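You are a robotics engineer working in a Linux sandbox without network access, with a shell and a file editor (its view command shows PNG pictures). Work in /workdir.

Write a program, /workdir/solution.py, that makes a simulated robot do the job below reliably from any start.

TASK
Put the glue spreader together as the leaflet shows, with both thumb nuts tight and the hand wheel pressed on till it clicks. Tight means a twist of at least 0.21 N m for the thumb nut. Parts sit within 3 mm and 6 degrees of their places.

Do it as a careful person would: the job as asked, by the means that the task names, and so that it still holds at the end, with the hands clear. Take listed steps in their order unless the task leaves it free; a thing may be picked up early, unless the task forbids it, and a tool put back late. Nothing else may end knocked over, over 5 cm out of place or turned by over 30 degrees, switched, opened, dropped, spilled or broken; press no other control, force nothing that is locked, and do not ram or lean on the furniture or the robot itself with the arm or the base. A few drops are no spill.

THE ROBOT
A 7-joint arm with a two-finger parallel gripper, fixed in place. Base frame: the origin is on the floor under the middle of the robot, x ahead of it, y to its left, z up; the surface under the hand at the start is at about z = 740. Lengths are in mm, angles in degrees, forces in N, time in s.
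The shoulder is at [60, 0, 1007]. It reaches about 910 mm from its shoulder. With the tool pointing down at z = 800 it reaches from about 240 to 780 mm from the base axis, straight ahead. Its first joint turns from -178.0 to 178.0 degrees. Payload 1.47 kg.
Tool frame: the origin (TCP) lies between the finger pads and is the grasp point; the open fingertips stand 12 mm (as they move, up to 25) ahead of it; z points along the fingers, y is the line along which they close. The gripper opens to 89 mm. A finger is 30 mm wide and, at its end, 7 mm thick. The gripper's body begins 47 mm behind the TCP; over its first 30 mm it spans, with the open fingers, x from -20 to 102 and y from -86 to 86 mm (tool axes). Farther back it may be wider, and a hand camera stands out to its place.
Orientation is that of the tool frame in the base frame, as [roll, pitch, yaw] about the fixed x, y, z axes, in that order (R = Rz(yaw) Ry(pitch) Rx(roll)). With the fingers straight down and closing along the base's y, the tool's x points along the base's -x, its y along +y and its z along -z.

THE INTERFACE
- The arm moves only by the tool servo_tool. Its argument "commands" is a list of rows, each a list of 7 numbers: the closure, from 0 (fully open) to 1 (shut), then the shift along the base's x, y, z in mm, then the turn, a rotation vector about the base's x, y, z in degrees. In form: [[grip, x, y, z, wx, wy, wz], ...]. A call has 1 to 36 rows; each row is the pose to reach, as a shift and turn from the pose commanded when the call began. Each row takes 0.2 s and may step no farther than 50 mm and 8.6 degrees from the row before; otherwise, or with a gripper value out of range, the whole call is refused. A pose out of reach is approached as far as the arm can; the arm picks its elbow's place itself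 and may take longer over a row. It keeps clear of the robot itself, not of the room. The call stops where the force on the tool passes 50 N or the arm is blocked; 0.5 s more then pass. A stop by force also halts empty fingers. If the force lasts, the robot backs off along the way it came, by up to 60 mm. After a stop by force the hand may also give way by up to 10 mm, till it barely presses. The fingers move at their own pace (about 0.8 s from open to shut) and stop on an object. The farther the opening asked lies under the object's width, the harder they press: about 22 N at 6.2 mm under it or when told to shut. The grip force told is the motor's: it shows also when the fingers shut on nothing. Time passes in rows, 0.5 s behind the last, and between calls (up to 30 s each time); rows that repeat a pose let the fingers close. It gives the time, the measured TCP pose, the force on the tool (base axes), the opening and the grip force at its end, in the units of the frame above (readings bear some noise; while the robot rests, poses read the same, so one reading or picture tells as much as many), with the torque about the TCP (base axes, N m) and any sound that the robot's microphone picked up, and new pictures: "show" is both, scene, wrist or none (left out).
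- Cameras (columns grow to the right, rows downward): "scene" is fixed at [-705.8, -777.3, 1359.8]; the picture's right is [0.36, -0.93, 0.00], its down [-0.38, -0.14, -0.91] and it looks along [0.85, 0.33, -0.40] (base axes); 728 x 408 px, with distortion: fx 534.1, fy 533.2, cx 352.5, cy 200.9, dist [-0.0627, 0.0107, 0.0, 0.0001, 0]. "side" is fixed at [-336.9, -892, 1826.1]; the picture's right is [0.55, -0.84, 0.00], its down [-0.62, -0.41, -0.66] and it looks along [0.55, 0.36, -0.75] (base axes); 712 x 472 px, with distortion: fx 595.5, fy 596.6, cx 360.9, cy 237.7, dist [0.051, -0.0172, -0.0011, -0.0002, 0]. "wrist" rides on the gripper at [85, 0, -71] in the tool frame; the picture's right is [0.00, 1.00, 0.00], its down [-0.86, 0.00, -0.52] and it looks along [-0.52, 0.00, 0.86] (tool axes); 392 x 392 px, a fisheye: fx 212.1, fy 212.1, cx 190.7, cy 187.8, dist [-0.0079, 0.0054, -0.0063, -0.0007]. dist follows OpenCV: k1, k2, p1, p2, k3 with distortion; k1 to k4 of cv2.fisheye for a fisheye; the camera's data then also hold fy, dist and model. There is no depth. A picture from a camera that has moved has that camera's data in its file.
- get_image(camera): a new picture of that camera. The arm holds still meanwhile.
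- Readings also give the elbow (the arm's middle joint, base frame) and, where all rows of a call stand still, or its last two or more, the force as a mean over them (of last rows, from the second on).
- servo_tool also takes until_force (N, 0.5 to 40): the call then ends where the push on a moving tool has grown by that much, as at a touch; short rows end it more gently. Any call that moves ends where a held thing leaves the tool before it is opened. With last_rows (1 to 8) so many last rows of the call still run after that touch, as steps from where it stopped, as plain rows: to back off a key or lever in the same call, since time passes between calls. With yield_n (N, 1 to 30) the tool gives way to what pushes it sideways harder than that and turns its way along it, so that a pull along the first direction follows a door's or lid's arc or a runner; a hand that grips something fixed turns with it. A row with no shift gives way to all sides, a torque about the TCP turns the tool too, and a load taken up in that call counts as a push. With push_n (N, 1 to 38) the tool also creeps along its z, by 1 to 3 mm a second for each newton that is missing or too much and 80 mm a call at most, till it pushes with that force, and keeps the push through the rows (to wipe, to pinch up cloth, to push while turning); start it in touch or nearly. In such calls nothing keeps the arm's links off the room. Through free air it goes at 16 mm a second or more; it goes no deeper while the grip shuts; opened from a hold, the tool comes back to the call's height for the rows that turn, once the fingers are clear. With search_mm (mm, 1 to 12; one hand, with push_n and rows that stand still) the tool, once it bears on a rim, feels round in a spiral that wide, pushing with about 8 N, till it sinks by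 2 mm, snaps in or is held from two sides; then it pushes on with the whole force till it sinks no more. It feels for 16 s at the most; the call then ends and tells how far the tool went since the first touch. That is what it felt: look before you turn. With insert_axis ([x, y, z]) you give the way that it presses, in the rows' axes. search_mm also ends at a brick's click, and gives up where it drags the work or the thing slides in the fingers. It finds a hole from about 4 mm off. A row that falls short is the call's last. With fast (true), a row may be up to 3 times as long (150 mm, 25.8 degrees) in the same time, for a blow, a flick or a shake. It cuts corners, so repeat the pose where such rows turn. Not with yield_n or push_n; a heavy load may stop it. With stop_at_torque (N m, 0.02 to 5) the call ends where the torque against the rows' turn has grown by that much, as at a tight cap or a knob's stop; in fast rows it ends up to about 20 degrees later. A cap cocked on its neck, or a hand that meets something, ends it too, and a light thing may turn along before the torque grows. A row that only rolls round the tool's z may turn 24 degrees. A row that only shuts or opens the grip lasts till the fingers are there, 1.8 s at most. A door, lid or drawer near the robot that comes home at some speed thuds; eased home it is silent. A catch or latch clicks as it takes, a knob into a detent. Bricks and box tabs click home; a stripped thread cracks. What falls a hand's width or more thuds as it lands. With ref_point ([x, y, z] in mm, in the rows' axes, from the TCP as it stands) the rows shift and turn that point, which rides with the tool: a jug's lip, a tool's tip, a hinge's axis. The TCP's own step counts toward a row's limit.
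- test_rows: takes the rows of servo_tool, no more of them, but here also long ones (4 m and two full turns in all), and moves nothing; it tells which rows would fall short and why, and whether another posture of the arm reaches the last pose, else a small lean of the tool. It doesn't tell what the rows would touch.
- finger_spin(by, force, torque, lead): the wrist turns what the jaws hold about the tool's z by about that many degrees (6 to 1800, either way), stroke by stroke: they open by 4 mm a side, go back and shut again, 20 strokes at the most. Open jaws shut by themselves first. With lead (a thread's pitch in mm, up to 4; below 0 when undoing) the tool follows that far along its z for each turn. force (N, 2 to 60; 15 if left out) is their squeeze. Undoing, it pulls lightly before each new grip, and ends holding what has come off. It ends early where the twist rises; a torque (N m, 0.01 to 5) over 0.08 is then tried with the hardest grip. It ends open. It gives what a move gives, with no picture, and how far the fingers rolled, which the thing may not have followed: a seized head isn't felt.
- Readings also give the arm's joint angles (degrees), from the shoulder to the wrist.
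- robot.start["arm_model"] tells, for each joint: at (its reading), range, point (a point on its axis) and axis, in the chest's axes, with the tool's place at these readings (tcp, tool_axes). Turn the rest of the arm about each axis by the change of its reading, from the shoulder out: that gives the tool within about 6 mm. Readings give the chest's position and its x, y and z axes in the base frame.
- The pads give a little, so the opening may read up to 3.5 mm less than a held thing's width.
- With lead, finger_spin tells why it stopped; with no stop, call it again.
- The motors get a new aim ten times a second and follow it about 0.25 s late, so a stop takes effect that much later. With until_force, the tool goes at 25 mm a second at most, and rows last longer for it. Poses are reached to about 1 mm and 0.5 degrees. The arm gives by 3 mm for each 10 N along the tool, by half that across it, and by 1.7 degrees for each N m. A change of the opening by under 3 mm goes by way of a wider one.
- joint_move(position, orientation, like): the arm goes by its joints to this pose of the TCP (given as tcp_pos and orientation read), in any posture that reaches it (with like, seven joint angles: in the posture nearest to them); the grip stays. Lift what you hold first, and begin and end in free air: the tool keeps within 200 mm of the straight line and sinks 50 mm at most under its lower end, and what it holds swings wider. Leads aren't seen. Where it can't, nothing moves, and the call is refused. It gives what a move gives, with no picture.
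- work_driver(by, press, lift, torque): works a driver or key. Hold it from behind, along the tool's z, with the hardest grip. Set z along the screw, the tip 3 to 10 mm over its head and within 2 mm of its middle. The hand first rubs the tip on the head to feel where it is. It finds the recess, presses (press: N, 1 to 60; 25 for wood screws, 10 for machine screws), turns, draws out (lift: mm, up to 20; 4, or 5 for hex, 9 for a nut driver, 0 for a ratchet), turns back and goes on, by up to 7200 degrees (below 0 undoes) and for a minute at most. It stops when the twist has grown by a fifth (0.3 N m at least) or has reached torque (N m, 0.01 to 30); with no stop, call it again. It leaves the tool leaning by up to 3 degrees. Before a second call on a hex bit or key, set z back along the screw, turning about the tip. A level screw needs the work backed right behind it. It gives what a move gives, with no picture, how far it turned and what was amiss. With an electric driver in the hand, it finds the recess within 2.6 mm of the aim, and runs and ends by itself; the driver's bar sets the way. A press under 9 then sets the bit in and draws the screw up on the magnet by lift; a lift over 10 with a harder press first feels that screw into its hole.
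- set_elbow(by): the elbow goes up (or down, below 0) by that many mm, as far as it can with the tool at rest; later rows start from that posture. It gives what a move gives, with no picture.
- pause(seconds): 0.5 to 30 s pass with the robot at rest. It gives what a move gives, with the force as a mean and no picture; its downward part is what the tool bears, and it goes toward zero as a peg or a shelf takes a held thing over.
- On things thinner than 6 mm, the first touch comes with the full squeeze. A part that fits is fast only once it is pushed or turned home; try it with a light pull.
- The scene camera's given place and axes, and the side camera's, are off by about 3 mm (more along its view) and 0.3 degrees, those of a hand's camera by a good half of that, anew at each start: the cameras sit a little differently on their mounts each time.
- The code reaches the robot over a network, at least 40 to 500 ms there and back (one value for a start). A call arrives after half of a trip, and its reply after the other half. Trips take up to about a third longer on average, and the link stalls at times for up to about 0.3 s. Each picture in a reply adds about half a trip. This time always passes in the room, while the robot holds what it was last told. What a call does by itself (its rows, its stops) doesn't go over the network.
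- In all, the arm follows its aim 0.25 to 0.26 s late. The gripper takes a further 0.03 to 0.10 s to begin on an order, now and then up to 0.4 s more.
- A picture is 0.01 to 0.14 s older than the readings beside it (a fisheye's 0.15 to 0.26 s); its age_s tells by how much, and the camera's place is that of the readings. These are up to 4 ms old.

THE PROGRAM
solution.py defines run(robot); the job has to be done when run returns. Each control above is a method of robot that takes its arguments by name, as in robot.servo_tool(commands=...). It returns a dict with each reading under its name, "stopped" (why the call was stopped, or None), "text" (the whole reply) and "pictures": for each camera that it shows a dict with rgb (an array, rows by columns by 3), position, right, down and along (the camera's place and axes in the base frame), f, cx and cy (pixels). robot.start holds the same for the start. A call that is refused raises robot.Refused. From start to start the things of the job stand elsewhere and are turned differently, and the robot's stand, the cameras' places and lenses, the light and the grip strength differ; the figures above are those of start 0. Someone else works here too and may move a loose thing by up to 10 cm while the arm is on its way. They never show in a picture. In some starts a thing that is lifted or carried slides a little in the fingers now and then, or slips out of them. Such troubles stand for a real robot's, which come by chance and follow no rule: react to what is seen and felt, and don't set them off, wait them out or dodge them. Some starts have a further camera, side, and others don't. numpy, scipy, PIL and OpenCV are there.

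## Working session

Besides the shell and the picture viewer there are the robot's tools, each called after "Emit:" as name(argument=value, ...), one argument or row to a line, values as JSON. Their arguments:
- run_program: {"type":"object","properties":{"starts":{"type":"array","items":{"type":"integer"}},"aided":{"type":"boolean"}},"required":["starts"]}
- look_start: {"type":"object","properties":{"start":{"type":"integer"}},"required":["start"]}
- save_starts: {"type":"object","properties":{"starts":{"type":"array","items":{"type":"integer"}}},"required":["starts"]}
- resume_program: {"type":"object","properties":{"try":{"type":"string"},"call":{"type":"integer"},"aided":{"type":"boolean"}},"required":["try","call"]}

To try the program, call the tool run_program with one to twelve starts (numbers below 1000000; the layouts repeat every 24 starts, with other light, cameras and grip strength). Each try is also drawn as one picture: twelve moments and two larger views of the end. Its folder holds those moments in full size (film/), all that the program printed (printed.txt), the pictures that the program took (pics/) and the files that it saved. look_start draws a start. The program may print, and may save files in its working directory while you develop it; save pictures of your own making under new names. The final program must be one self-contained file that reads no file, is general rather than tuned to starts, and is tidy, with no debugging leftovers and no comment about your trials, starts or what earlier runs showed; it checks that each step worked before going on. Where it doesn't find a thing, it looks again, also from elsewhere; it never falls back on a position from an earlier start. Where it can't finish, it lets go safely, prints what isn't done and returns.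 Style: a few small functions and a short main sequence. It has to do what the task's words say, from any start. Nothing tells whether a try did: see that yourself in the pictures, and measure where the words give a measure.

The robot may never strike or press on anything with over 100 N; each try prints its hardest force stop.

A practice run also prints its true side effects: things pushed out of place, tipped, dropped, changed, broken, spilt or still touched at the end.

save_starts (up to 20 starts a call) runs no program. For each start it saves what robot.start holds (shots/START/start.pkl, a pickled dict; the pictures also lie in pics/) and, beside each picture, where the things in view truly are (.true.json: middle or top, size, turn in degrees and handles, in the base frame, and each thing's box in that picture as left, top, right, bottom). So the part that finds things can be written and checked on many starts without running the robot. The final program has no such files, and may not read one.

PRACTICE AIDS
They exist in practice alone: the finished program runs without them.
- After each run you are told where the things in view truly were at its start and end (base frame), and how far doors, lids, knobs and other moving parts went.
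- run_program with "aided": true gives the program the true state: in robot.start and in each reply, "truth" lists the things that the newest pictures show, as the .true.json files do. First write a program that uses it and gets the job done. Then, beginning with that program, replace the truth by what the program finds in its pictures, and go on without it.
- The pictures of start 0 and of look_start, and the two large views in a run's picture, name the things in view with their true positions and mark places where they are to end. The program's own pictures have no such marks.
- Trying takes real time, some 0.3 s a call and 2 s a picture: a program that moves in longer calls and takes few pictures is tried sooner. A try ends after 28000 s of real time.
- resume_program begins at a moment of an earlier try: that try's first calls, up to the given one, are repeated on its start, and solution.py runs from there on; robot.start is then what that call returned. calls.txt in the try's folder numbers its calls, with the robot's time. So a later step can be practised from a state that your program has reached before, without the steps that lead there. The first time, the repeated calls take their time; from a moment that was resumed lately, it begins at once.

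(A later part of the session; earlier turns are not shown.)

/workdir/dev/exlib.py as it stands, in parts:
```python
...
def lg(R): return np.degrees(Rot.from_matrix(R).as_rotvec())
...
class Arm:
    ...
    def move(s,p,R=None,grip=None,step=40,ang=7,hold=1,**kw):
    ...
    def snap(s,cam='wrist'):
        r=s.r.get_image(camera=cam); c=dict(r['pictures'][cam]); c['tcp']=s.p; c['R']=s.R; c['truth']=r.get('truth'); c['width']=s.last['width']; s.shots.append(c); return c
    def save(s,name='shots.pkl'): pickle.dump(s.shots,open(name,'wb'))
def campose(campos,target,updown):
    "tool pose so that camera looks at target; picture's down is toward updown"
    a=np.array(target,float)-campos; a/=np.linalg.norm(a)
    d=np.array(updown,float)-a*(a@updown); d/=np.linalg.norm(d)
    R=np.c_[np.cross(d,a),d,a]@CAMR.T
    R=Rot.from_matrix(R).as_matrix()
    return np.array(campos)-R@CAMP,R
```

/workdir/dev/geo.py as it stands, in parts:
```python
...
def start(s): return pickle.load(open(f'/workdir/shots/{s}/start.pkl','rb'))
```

View /workdir/dev/m.png

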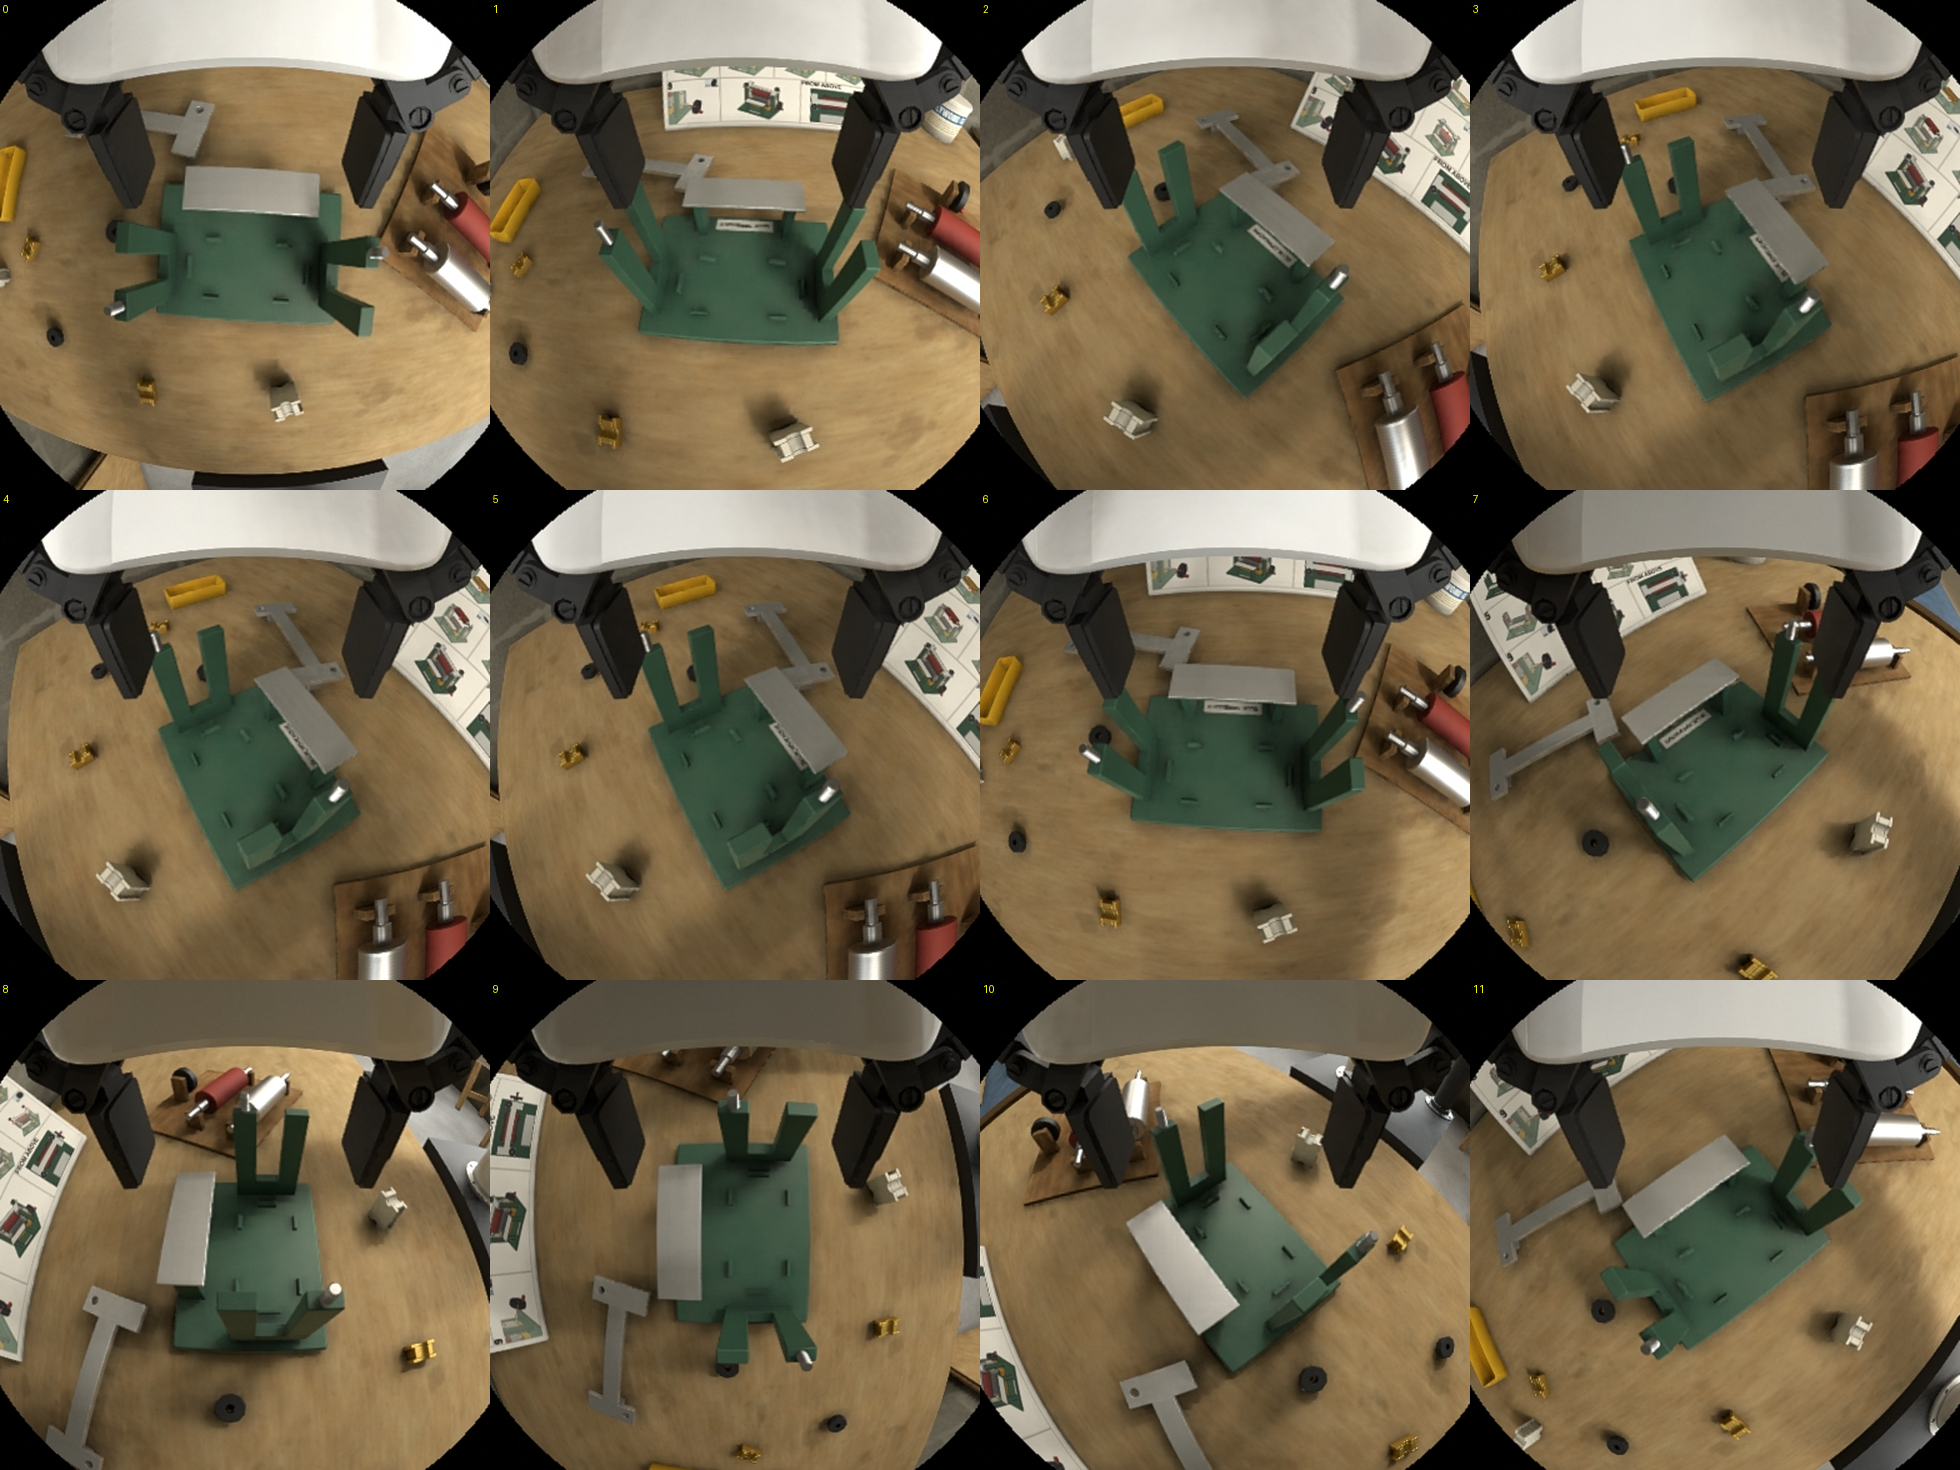

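View /workdir/dev/m2.png

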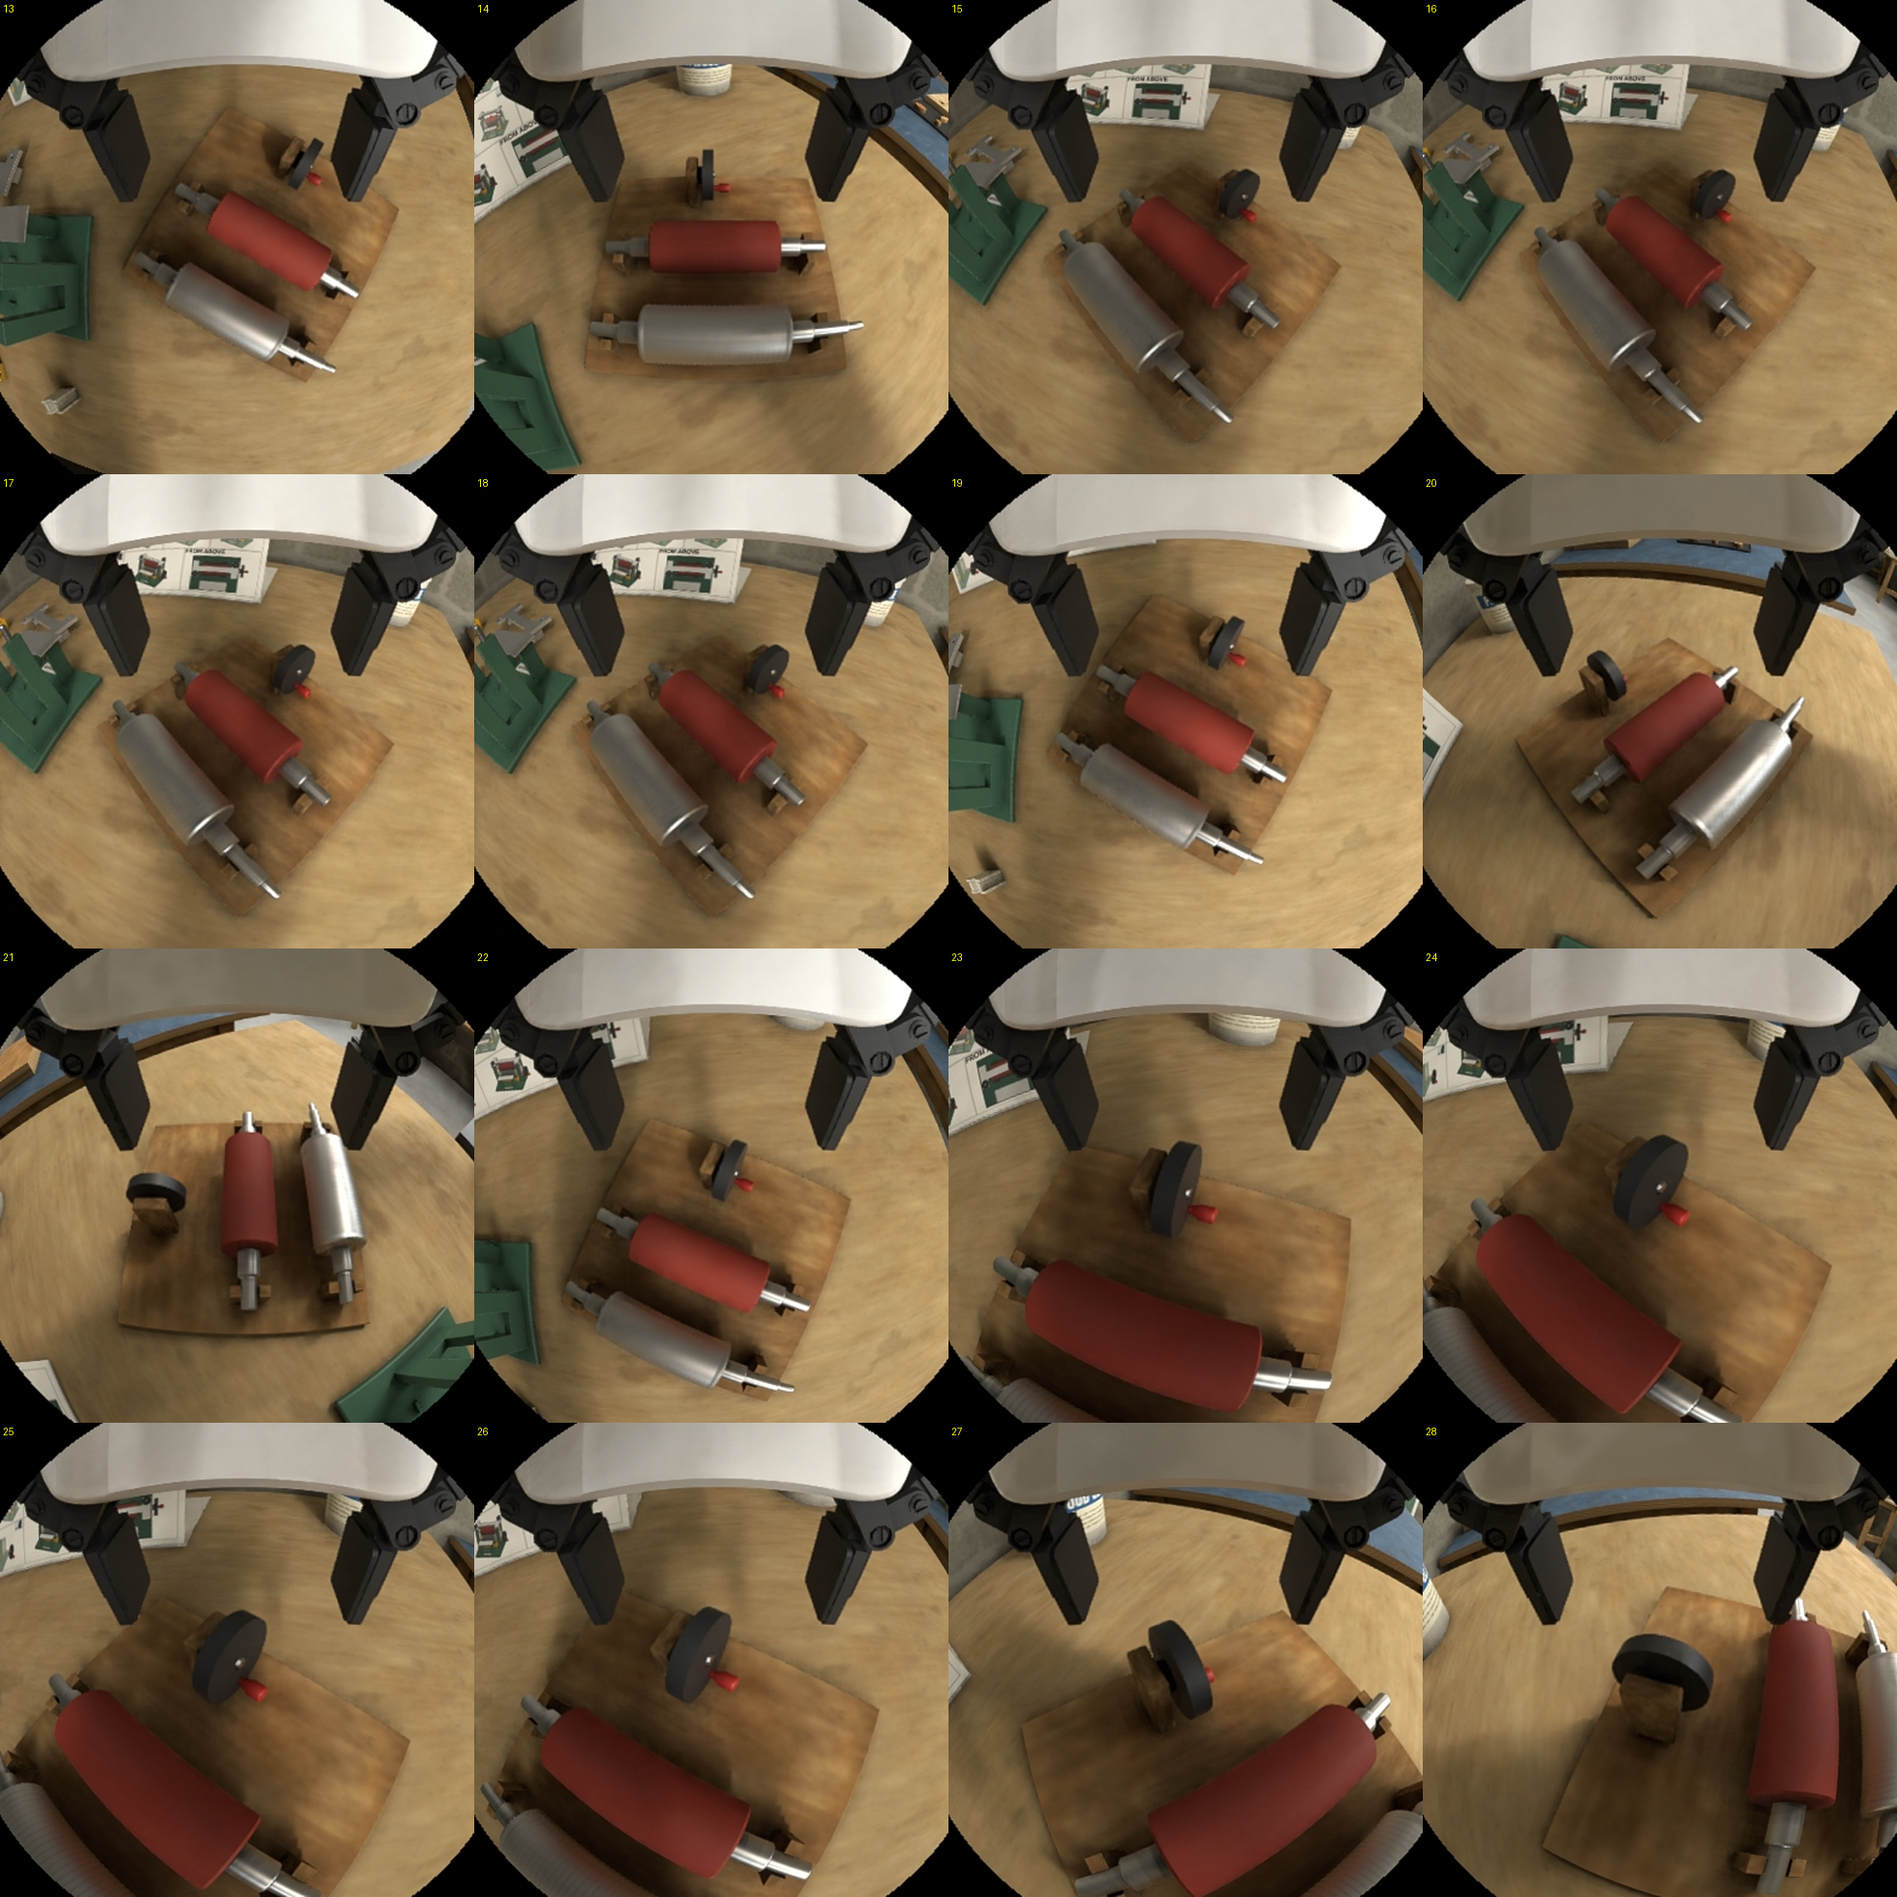

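```bash
cd /workdir/dev; cat > kin0.py <<'E'
import numpy as np
from scipy.spatial.transform import Rotation as Rot
def fk(m,q):
    R=np.eye(3);t=np.zeros(3);P=[];A=[]
    for i in range(7):
        a=np.array(m['axis'][i]);a/=np.linalg.norm(a);p=np.array(m['point'][i])
        P.append(R@p+t);A.append(R@a)
        Ri=Rot.from_rotvec(a*np.radians(q[i]-m['at'][i])).as_matrix()
        t=t+R@(p-Ri@p);R=R@Ri
    return R@m['tcp']+t,R@np.array(m['tool_axes']).T,np.array(P),np.array(A)
E
python3 - <<'E'
from geo import *
from kin0 import *
import glob
np.set_printoptions(suppress=True,precision=2,linewidth=150)
for s in (0,1,5,12):
    m=start(s)['arm_model']; p,R,P,A=fk(m,np.zeros(7)); print(s,p,R.ravel(),'\n',P.ravel(),'\n',A.ravel(),m['range'])
T={}
for s in range(24):
    d=start(s); th={}
    for f in glob.glob(f'../shots/{s}/pics/*.true.json'):
        for t in json.load(open(f))['things']: th[(t['name'],tuple(t['centre']))]=t
    T[s]=list(th.values())
    o=d['arm_model']['point'][0]
    F=[t for t in T[s] if t['name']=='spreader frame'][0]
    az=np.degrees(np.arctan2(F['centre'][1],F['centre'][0]-60))
    print(s,o[:2],'relyaw',int((F['yaw']-az+180)%360-180),[(t['name'][:4],int(np.hypot(t['centre'][0]-o[0],t['centre'][1]))) for t in T[s]])
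pickle.dump(T,open('truth.pkl','wb'))
E
```

```text
0 [-40.96   0.04 882.28] [-1.  0.  0. -0. -1.  0.  0.  0.  1.] 
 [ 60.     0.     0.    60.     0.     0.    60.05  -0.03 293.01 112.56   0.02 292.99  35.04   0.04 635.42  35.04   0.04 635.42 -41.     0.03 732.48] 
 [ 0.  0.  1.  0.  1.  0.  0.  0.  1.  0.  1. -0.  0.  0.  1. -0.  1. -0.  0.  0.  1.] [[-175.0, 175.0], [-116.0, 118.0], [-175.0, 175.0], [-3.0, 181.0], [-175.0, 175.0], [-95.0, 178.0], [-175.0, 175.0]]
1 [-41.05  -0.14 882.39] [-1. -0. -0.  0. -1. -0. -0. -0.  1.] 
 [ 60.     0.     0.    60.     0.     0.    59.96  -0.03 293.01 112.44   0.02 293.02  34.93  -0.03 635.6   34.93  -0.03 635.6  -41.01  -0.07 732.59] 
 [ 0.  0.  1. -0.  1.  0. -0. -0.  1. -0.  1.  0. -0. -0.  1.  0.  1.  0. -0. -0.  1.] [[-175.0, 175.0], [-116.0, 118.0], [-175.0, 175.0], [-3.0, 181.0], [-175.0, 175.0], [-95.0, 178.0], [-175.0, 175.0]]
5 [-41.01  -0.04 882.37] [-1. -0. -0.  0. -1. -0. -0. -0.  1.] 
 [ 60.     0.     0.    60.     0.     0.    60.    -0.02 293.03 112.52  -0.04 293.02  35.02  -0.05 635.51  35.02  -0.05 635.51 -40.95  -0.02 732.57] 
 [ 0.  0.  1.  0.  1.  0. -0.  0.  1.  0.  1.  0.  0. -0.  1.  0.  1.  0. -0. -0.  1.] [[-175.0, 175.0], [-116.0, 118.0], [-175.0, 175.0], [-3.0, 181.0], [-175.0, 175.0], [-95.0, 178.0], [-175.0, 175.0]]
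12 [-40.87  -0.09 882.21] [-1. -0. -0.  0. -1. -0. -0. -0.  1.] 
 [ 60.     0.     0.    60.     0.     0.    60.03   0.01 293.04 112.57  -0.03 292.98  35.06  -0.06 635.42  35.06  -0.06 635.42 -40.94  -0.08 732.41] 
 [ 0.  0.  1.  0.  1.  0.  0. -0.  1.  0.  1.  0. -0. -0.  1.  0.  1.  0. -0. -0.  1.] [[-175.0, 175.0], [-116.0, 118.0], [-175.0, 175.0], [-3.0, 181.0], [-175.0, 175.0], [-95.0, 178.0], [-175.0, 175.0]]
0 [60.0, 0.0] relyaw -88 [('spre', 538), ('glue', 747), ('bras', 690), ('tall', 587), ('bras', 408), ('tall', 405), ('groo', 556), ('rubb', 605), ('top ', 589), ('thum', 582), ('thum', 718), ('hand', 669)]
1 [60.0, 0.0] relyaw 4 [('spre', 570), ('glue', 441), ('bras', 403), ('tall', 656), ('bras', 533), ('tall', 545), ('groo', 666), ('rubb', 714), ('top ', 804), ('thum', 643), ('thum', 773), ('hand', 777)]
2 [60.0, 0.0] relyaw -155 [('spre', 558), ('glue', 460), ('bras', 427), ('tall', 675), ('bras', 288), ('tall', 390), ('groo', 633), ('rubb', 705), ('top ', 579), ('thum', 378), ('thum', 242), ('hand', 786)]
3 [60.0, 0.0] relyaw -82 [('spre', 613), ('glue', 462), ('bras', 413), ('tall', 551), ('bras', 459), ('tall', 630), ('groo', 581), ('rubb', 655), ('top ', 820), ('thum', 646), ('thum', 474), ('hand', 736)]
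4 [60.0, 0.0] relyaw 175 [('spre', 345), ('glue', 534), ('bras', 402), ('tall', 591), ('bras', 649), ('tall', 624), ('groo', 462), ('rubb', 480), ('top ', 775), ('thum', 686), ('thum', 622), ('hand', 523), ('drai', 482)]
5 [60.0, 0.0] relyaw 87 [('spre', 387), ('glue', 642), ('bras', 613), ('tall', 613), ('bras', 572), ('tall', 533), ('groo', 508), ('rubb', 584), ('top ', 813), ('thum', 760), ('thum', 638), ('hand', 667)]
6 [60.0, 0.0] relyaw -10 [('spre', 500), ('glue', 391), ('bras', 602), ('tall', 805), ('bras', 533), ('tall', 635), ('groo', 568), ('rubb', 608), ('top ', 650), ('thum', 673), ('thum', 808), ('hand', 667), ('drai', 612)]
7 [60.0, 0.0] relyaw -34 [('spre', 352), ('glue', 610), ('bras', 754), ('tall', 418), ('bras', 842), ('tall', 474), ('groo', 492), ('rubb', 573), ('top ', 807), ('thum', 474), ('thum', 599), ('hand', 657)]
8 [60.0, 0.0] relyaw -8 [('spre', 621), ('glue', 679), ('bras', 303), ('tall', 439), ('bras', 644), ('tall', 495), ('groo', 470), ('rubb', 526), ('top ', 683), ('thum', 596), ('thum', 548), ('hand', 598), ('drai', 529)]
9 [60.0, 0.0] relyaw -89 [('spre', 484), ('glue', 675), ('bras', 250), ('tall', 417), ('bras', 616), ('tall', 324), ('groo', 465), ('rubb', 485), ('top ', 725), ('thum', 687), ('thum', 387), ('hand', 530)]
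10 [60.0, 0.0] relyaw -135 [('spre', 393), ('glue', 722), ('bras', 600), ('tall', 522), ('bras', 758), ('tall', 553), ('groo', 438), ('rubb', 496), ('top ', 816), ('thum', 638), ('thum', 631), ('hand', 568)]
11 [60.0, 0.0] relyaw -116 [('spre', 431), ('glue', 807), ('bras', 554), ('tall', 431), ('bras', 801), ('tall', 568), ('groo', 576), ('rubb', 638), ('top ', 676), ('thum', 645), ('thum', 725), ('hand', 712)]
12 [60.0, 0.0] relyaw 65 [('spre', 573), ('glue', 371), ('bras', 853), ('tall', 604), ('bras', 675), ('tall', 701), ('groo', 364), ('rubb', 428), ('top ', 796), ('thum', 405), ('thum', 410), ('hand', 506), ('drai', 432)]
13 [60.0, 0.0] relyaw 129 [('spre', 615), ('glue', 642), ('bras', 560), ('tall', 706), ('bras', 833), ('tall', 446), ('groo', 471), ('rubb', 551), ('top ', 840), ('thum', 340), ('thum', 633), ('hand', 635), ('drai', 555)]
14 [60.0, 0.0] relyaw 88 [('spre', 476), ('glue', 661), ('bras', 560), ('tall', 357), ('bras', 342), ('tall', 770), ('groo', 537), ('rubb', 573), ('top ', 704), ('thum', 652), ('thum', 694), ('hand', 630), ('drai', 576)]
15 [60.0, 0.0] relyaw -97 [('spre', 562), ('glue', 453), ('bras', 636), ('tall', 375), ('bras', 619), ('tall', 462), ('groo', 596), ('rubb', 627), ('top ', 711), ('thum', 663), ('thum', 615), ('hand', 677)]
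16 [60.0, 0.0] relyaw -172 [('spre', 605), ('glue', 321), ('bras', 647), ('tall', 718), ('bras', 443), ('tall', 664), ('groo', 672), ('rubb', 699), ('top ', 739), ('thum', 454), ('thum', 566), ('hand', 747), ('drai', 702)]
17 [60.0, 0.0] relyaw 73 [('spre', 501), ('glue', 809), ('bras', 395), ('tall', 701), ('bras', 671), ('tall', 317), ('groo', 480), ('rubb', 560), ('top ', 715), ('thum', 545), ('thum', 587), ('hand', 644), ('drai', 565)]
18 [60.0, 0.0] relyaw 92 [('spre', 390), ('glue', 586), ('bras', 680), ('tall', 733), ('bras', 612), ('tall', 509), ('groo', 530), ('rubb', 590), ('top ', 732), ('thum', 499), ('thum', 650), ('hand', 665)]
19 [60.0, 0.0] relyaw 171 [('spre', 513), ('glue', 604), ('bras', 399), ('tall', 534), ('bras', 723), ('tall', 481), ('groo', 523), ('rubb', 588), ('top ', 676), ('thum', 676), ('thum', 482), ('hand', 665)]
20 [60.0, 0.0] relyaw 176 [('spre', 412), ('glue', 572), ('bras', 656), ('tall', 691), ('bras', 772), ('tall', 520), ('groo', 612), ('rubb', 693), ('top ', 626), ('thum', 385), ('thum', 598), ('hand', 777)]
21 [60.0, 0.0] relyaw -173 [('spre', 622), ('glue', 524), ('bras', 606), ('tall', 682), ('bras', 425), ('tall', 648), ('groo', 710), ('rubb', 770), ('top ', 493), ('thum', 500), ('thum', 391), ('hand', 843)]
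22 [60.0, 0.0] relyaw -86 [('spre', 552), ('glue', 562), ('bras', 365), ('tall', 692), ('bras', 362), ('tall', 672), ('groo', 475), ('rubb', 536), ('top ', 754), ('thum', 483), ('thum', 462), ('hand', 611), ('drai', 540)]
23 [60.0, 0.0] relyaw -99 [('spre', 563), ('glue', 759), ('bras', 666), ('tall', 718), ('bras', 605), ('tall', 436), ('groo', 469), ('rubb', 517), ('top ', 795), ('thum', 551), ('thum', 722), ('hand', 582), ('drai', 520)]
```

```bash
cd /workdir; cat >> dev/exlib.py <<'E'
def wrap(a): return (a+180)%360-180
def like(p,R):
    az=np.degrees(np.arctan2(p[1],p[0]-60)); psi=np.degrees(np.arctan2(R[1,1],R[0,1]))+90
    return [az,10,0,90,0,80,float(np.clip(wrap(az-psi),-170,170))]
def jump(a,p,R):
    o=Rot.from_matrix(R).as_euler('xyz',degrees=True)
    a.last=a.r.joint_move(position=[float(x) for x in p],orientation=[float(x) for x in o],like=[float(x) for x in like(p,R)])
    return a.last
def viewpose(t,dist,az,el):
    t=np.array(t,float)
    u=np.array([np.cos(np.radians(az)),np.sin(np.radians(az)),0])
    cp=t+dist*(-u*np.cos(np.radians(el))+np.array([0,0,np.sin(np.radians(el))]))
    return campose(cp,t,u*np.sin(np.radians(el))+np.array([0,0,np.cos(np.radians(el))]))
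def orbit(a,name,t,dist,yaw,els,n=8):
    al=np.degrees(np.arctan2(t[1],t[0]-60))
    azs=sorted([(yaw+360*k/n-al)%360 for k in range(n)])
    azs=[al+z for z in azs if 22<z<338]
    p,R=viewpose(t,dist,azs[0],59); 
    a.move([*a.p[:2],max(a.p[2],1000)]); jump(a,[p[0],p[1],1000],R)
    for k,az in enumerate(azs):
        for el in (els if k%2==0 else els[::-1]):
            p,R=viewpose(t,dist,az,el)
            a.move(p,R,hold=2); print(name,int(az),el,p.round(),(a.p-p).round(1), lg(a.R@R.T).round(1), a.last['joint angles']); a.snap()['tag']=(name,int(wrap(az-yaw)),el)
    a.move(a.p+[0,0,60],viewpose(t,dist,az,59)[1])
def truth(robot,name):
    T=[t for t in robot.start['truth'] if t['name']==name]
    return sorted(T,key=lambda t:np.hypot(t['centre'][0]-60,t['centre'][1]))[0]
E
cat > dev/ex3.py <<'E'
def run(robot):
    a=Arm(robot)
    F=truth(robot,'spreader frame')
    if abs(F['centre'][0]-622)<3: jobs=[('brass bearing',115,(59,42),1),('tall bearing',135,(59,40),1),('glue pan',165,(59,42),0)]
    elif abs(F['centre'][0]-590)<3: jobs=[('top bridge',170,(65,40),1),('thumb nut',115,(59,40),1)]
    elif abs(F['centre'][0]-572)<3: jobs=[('hand wheel',135,(59,42),1),('grooved roller',170,(59,),1)]
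    else: jobs=[('spreader frame',235,(70,45),1)]
    for name,d,els,_ in jobs:
        t=truth(robot,name); y=t['yaw']
        if name=='hand wheel': y=truth(robot,'rubber roller')['yaw']
        try: orbit(a,name,t['centre'],d,y,els)
        except robot.Refused as e: print(e)
    a.save()
E
cat dev/exlib.py dev/ex3.py > solution.py
```

```text
(no output)
```

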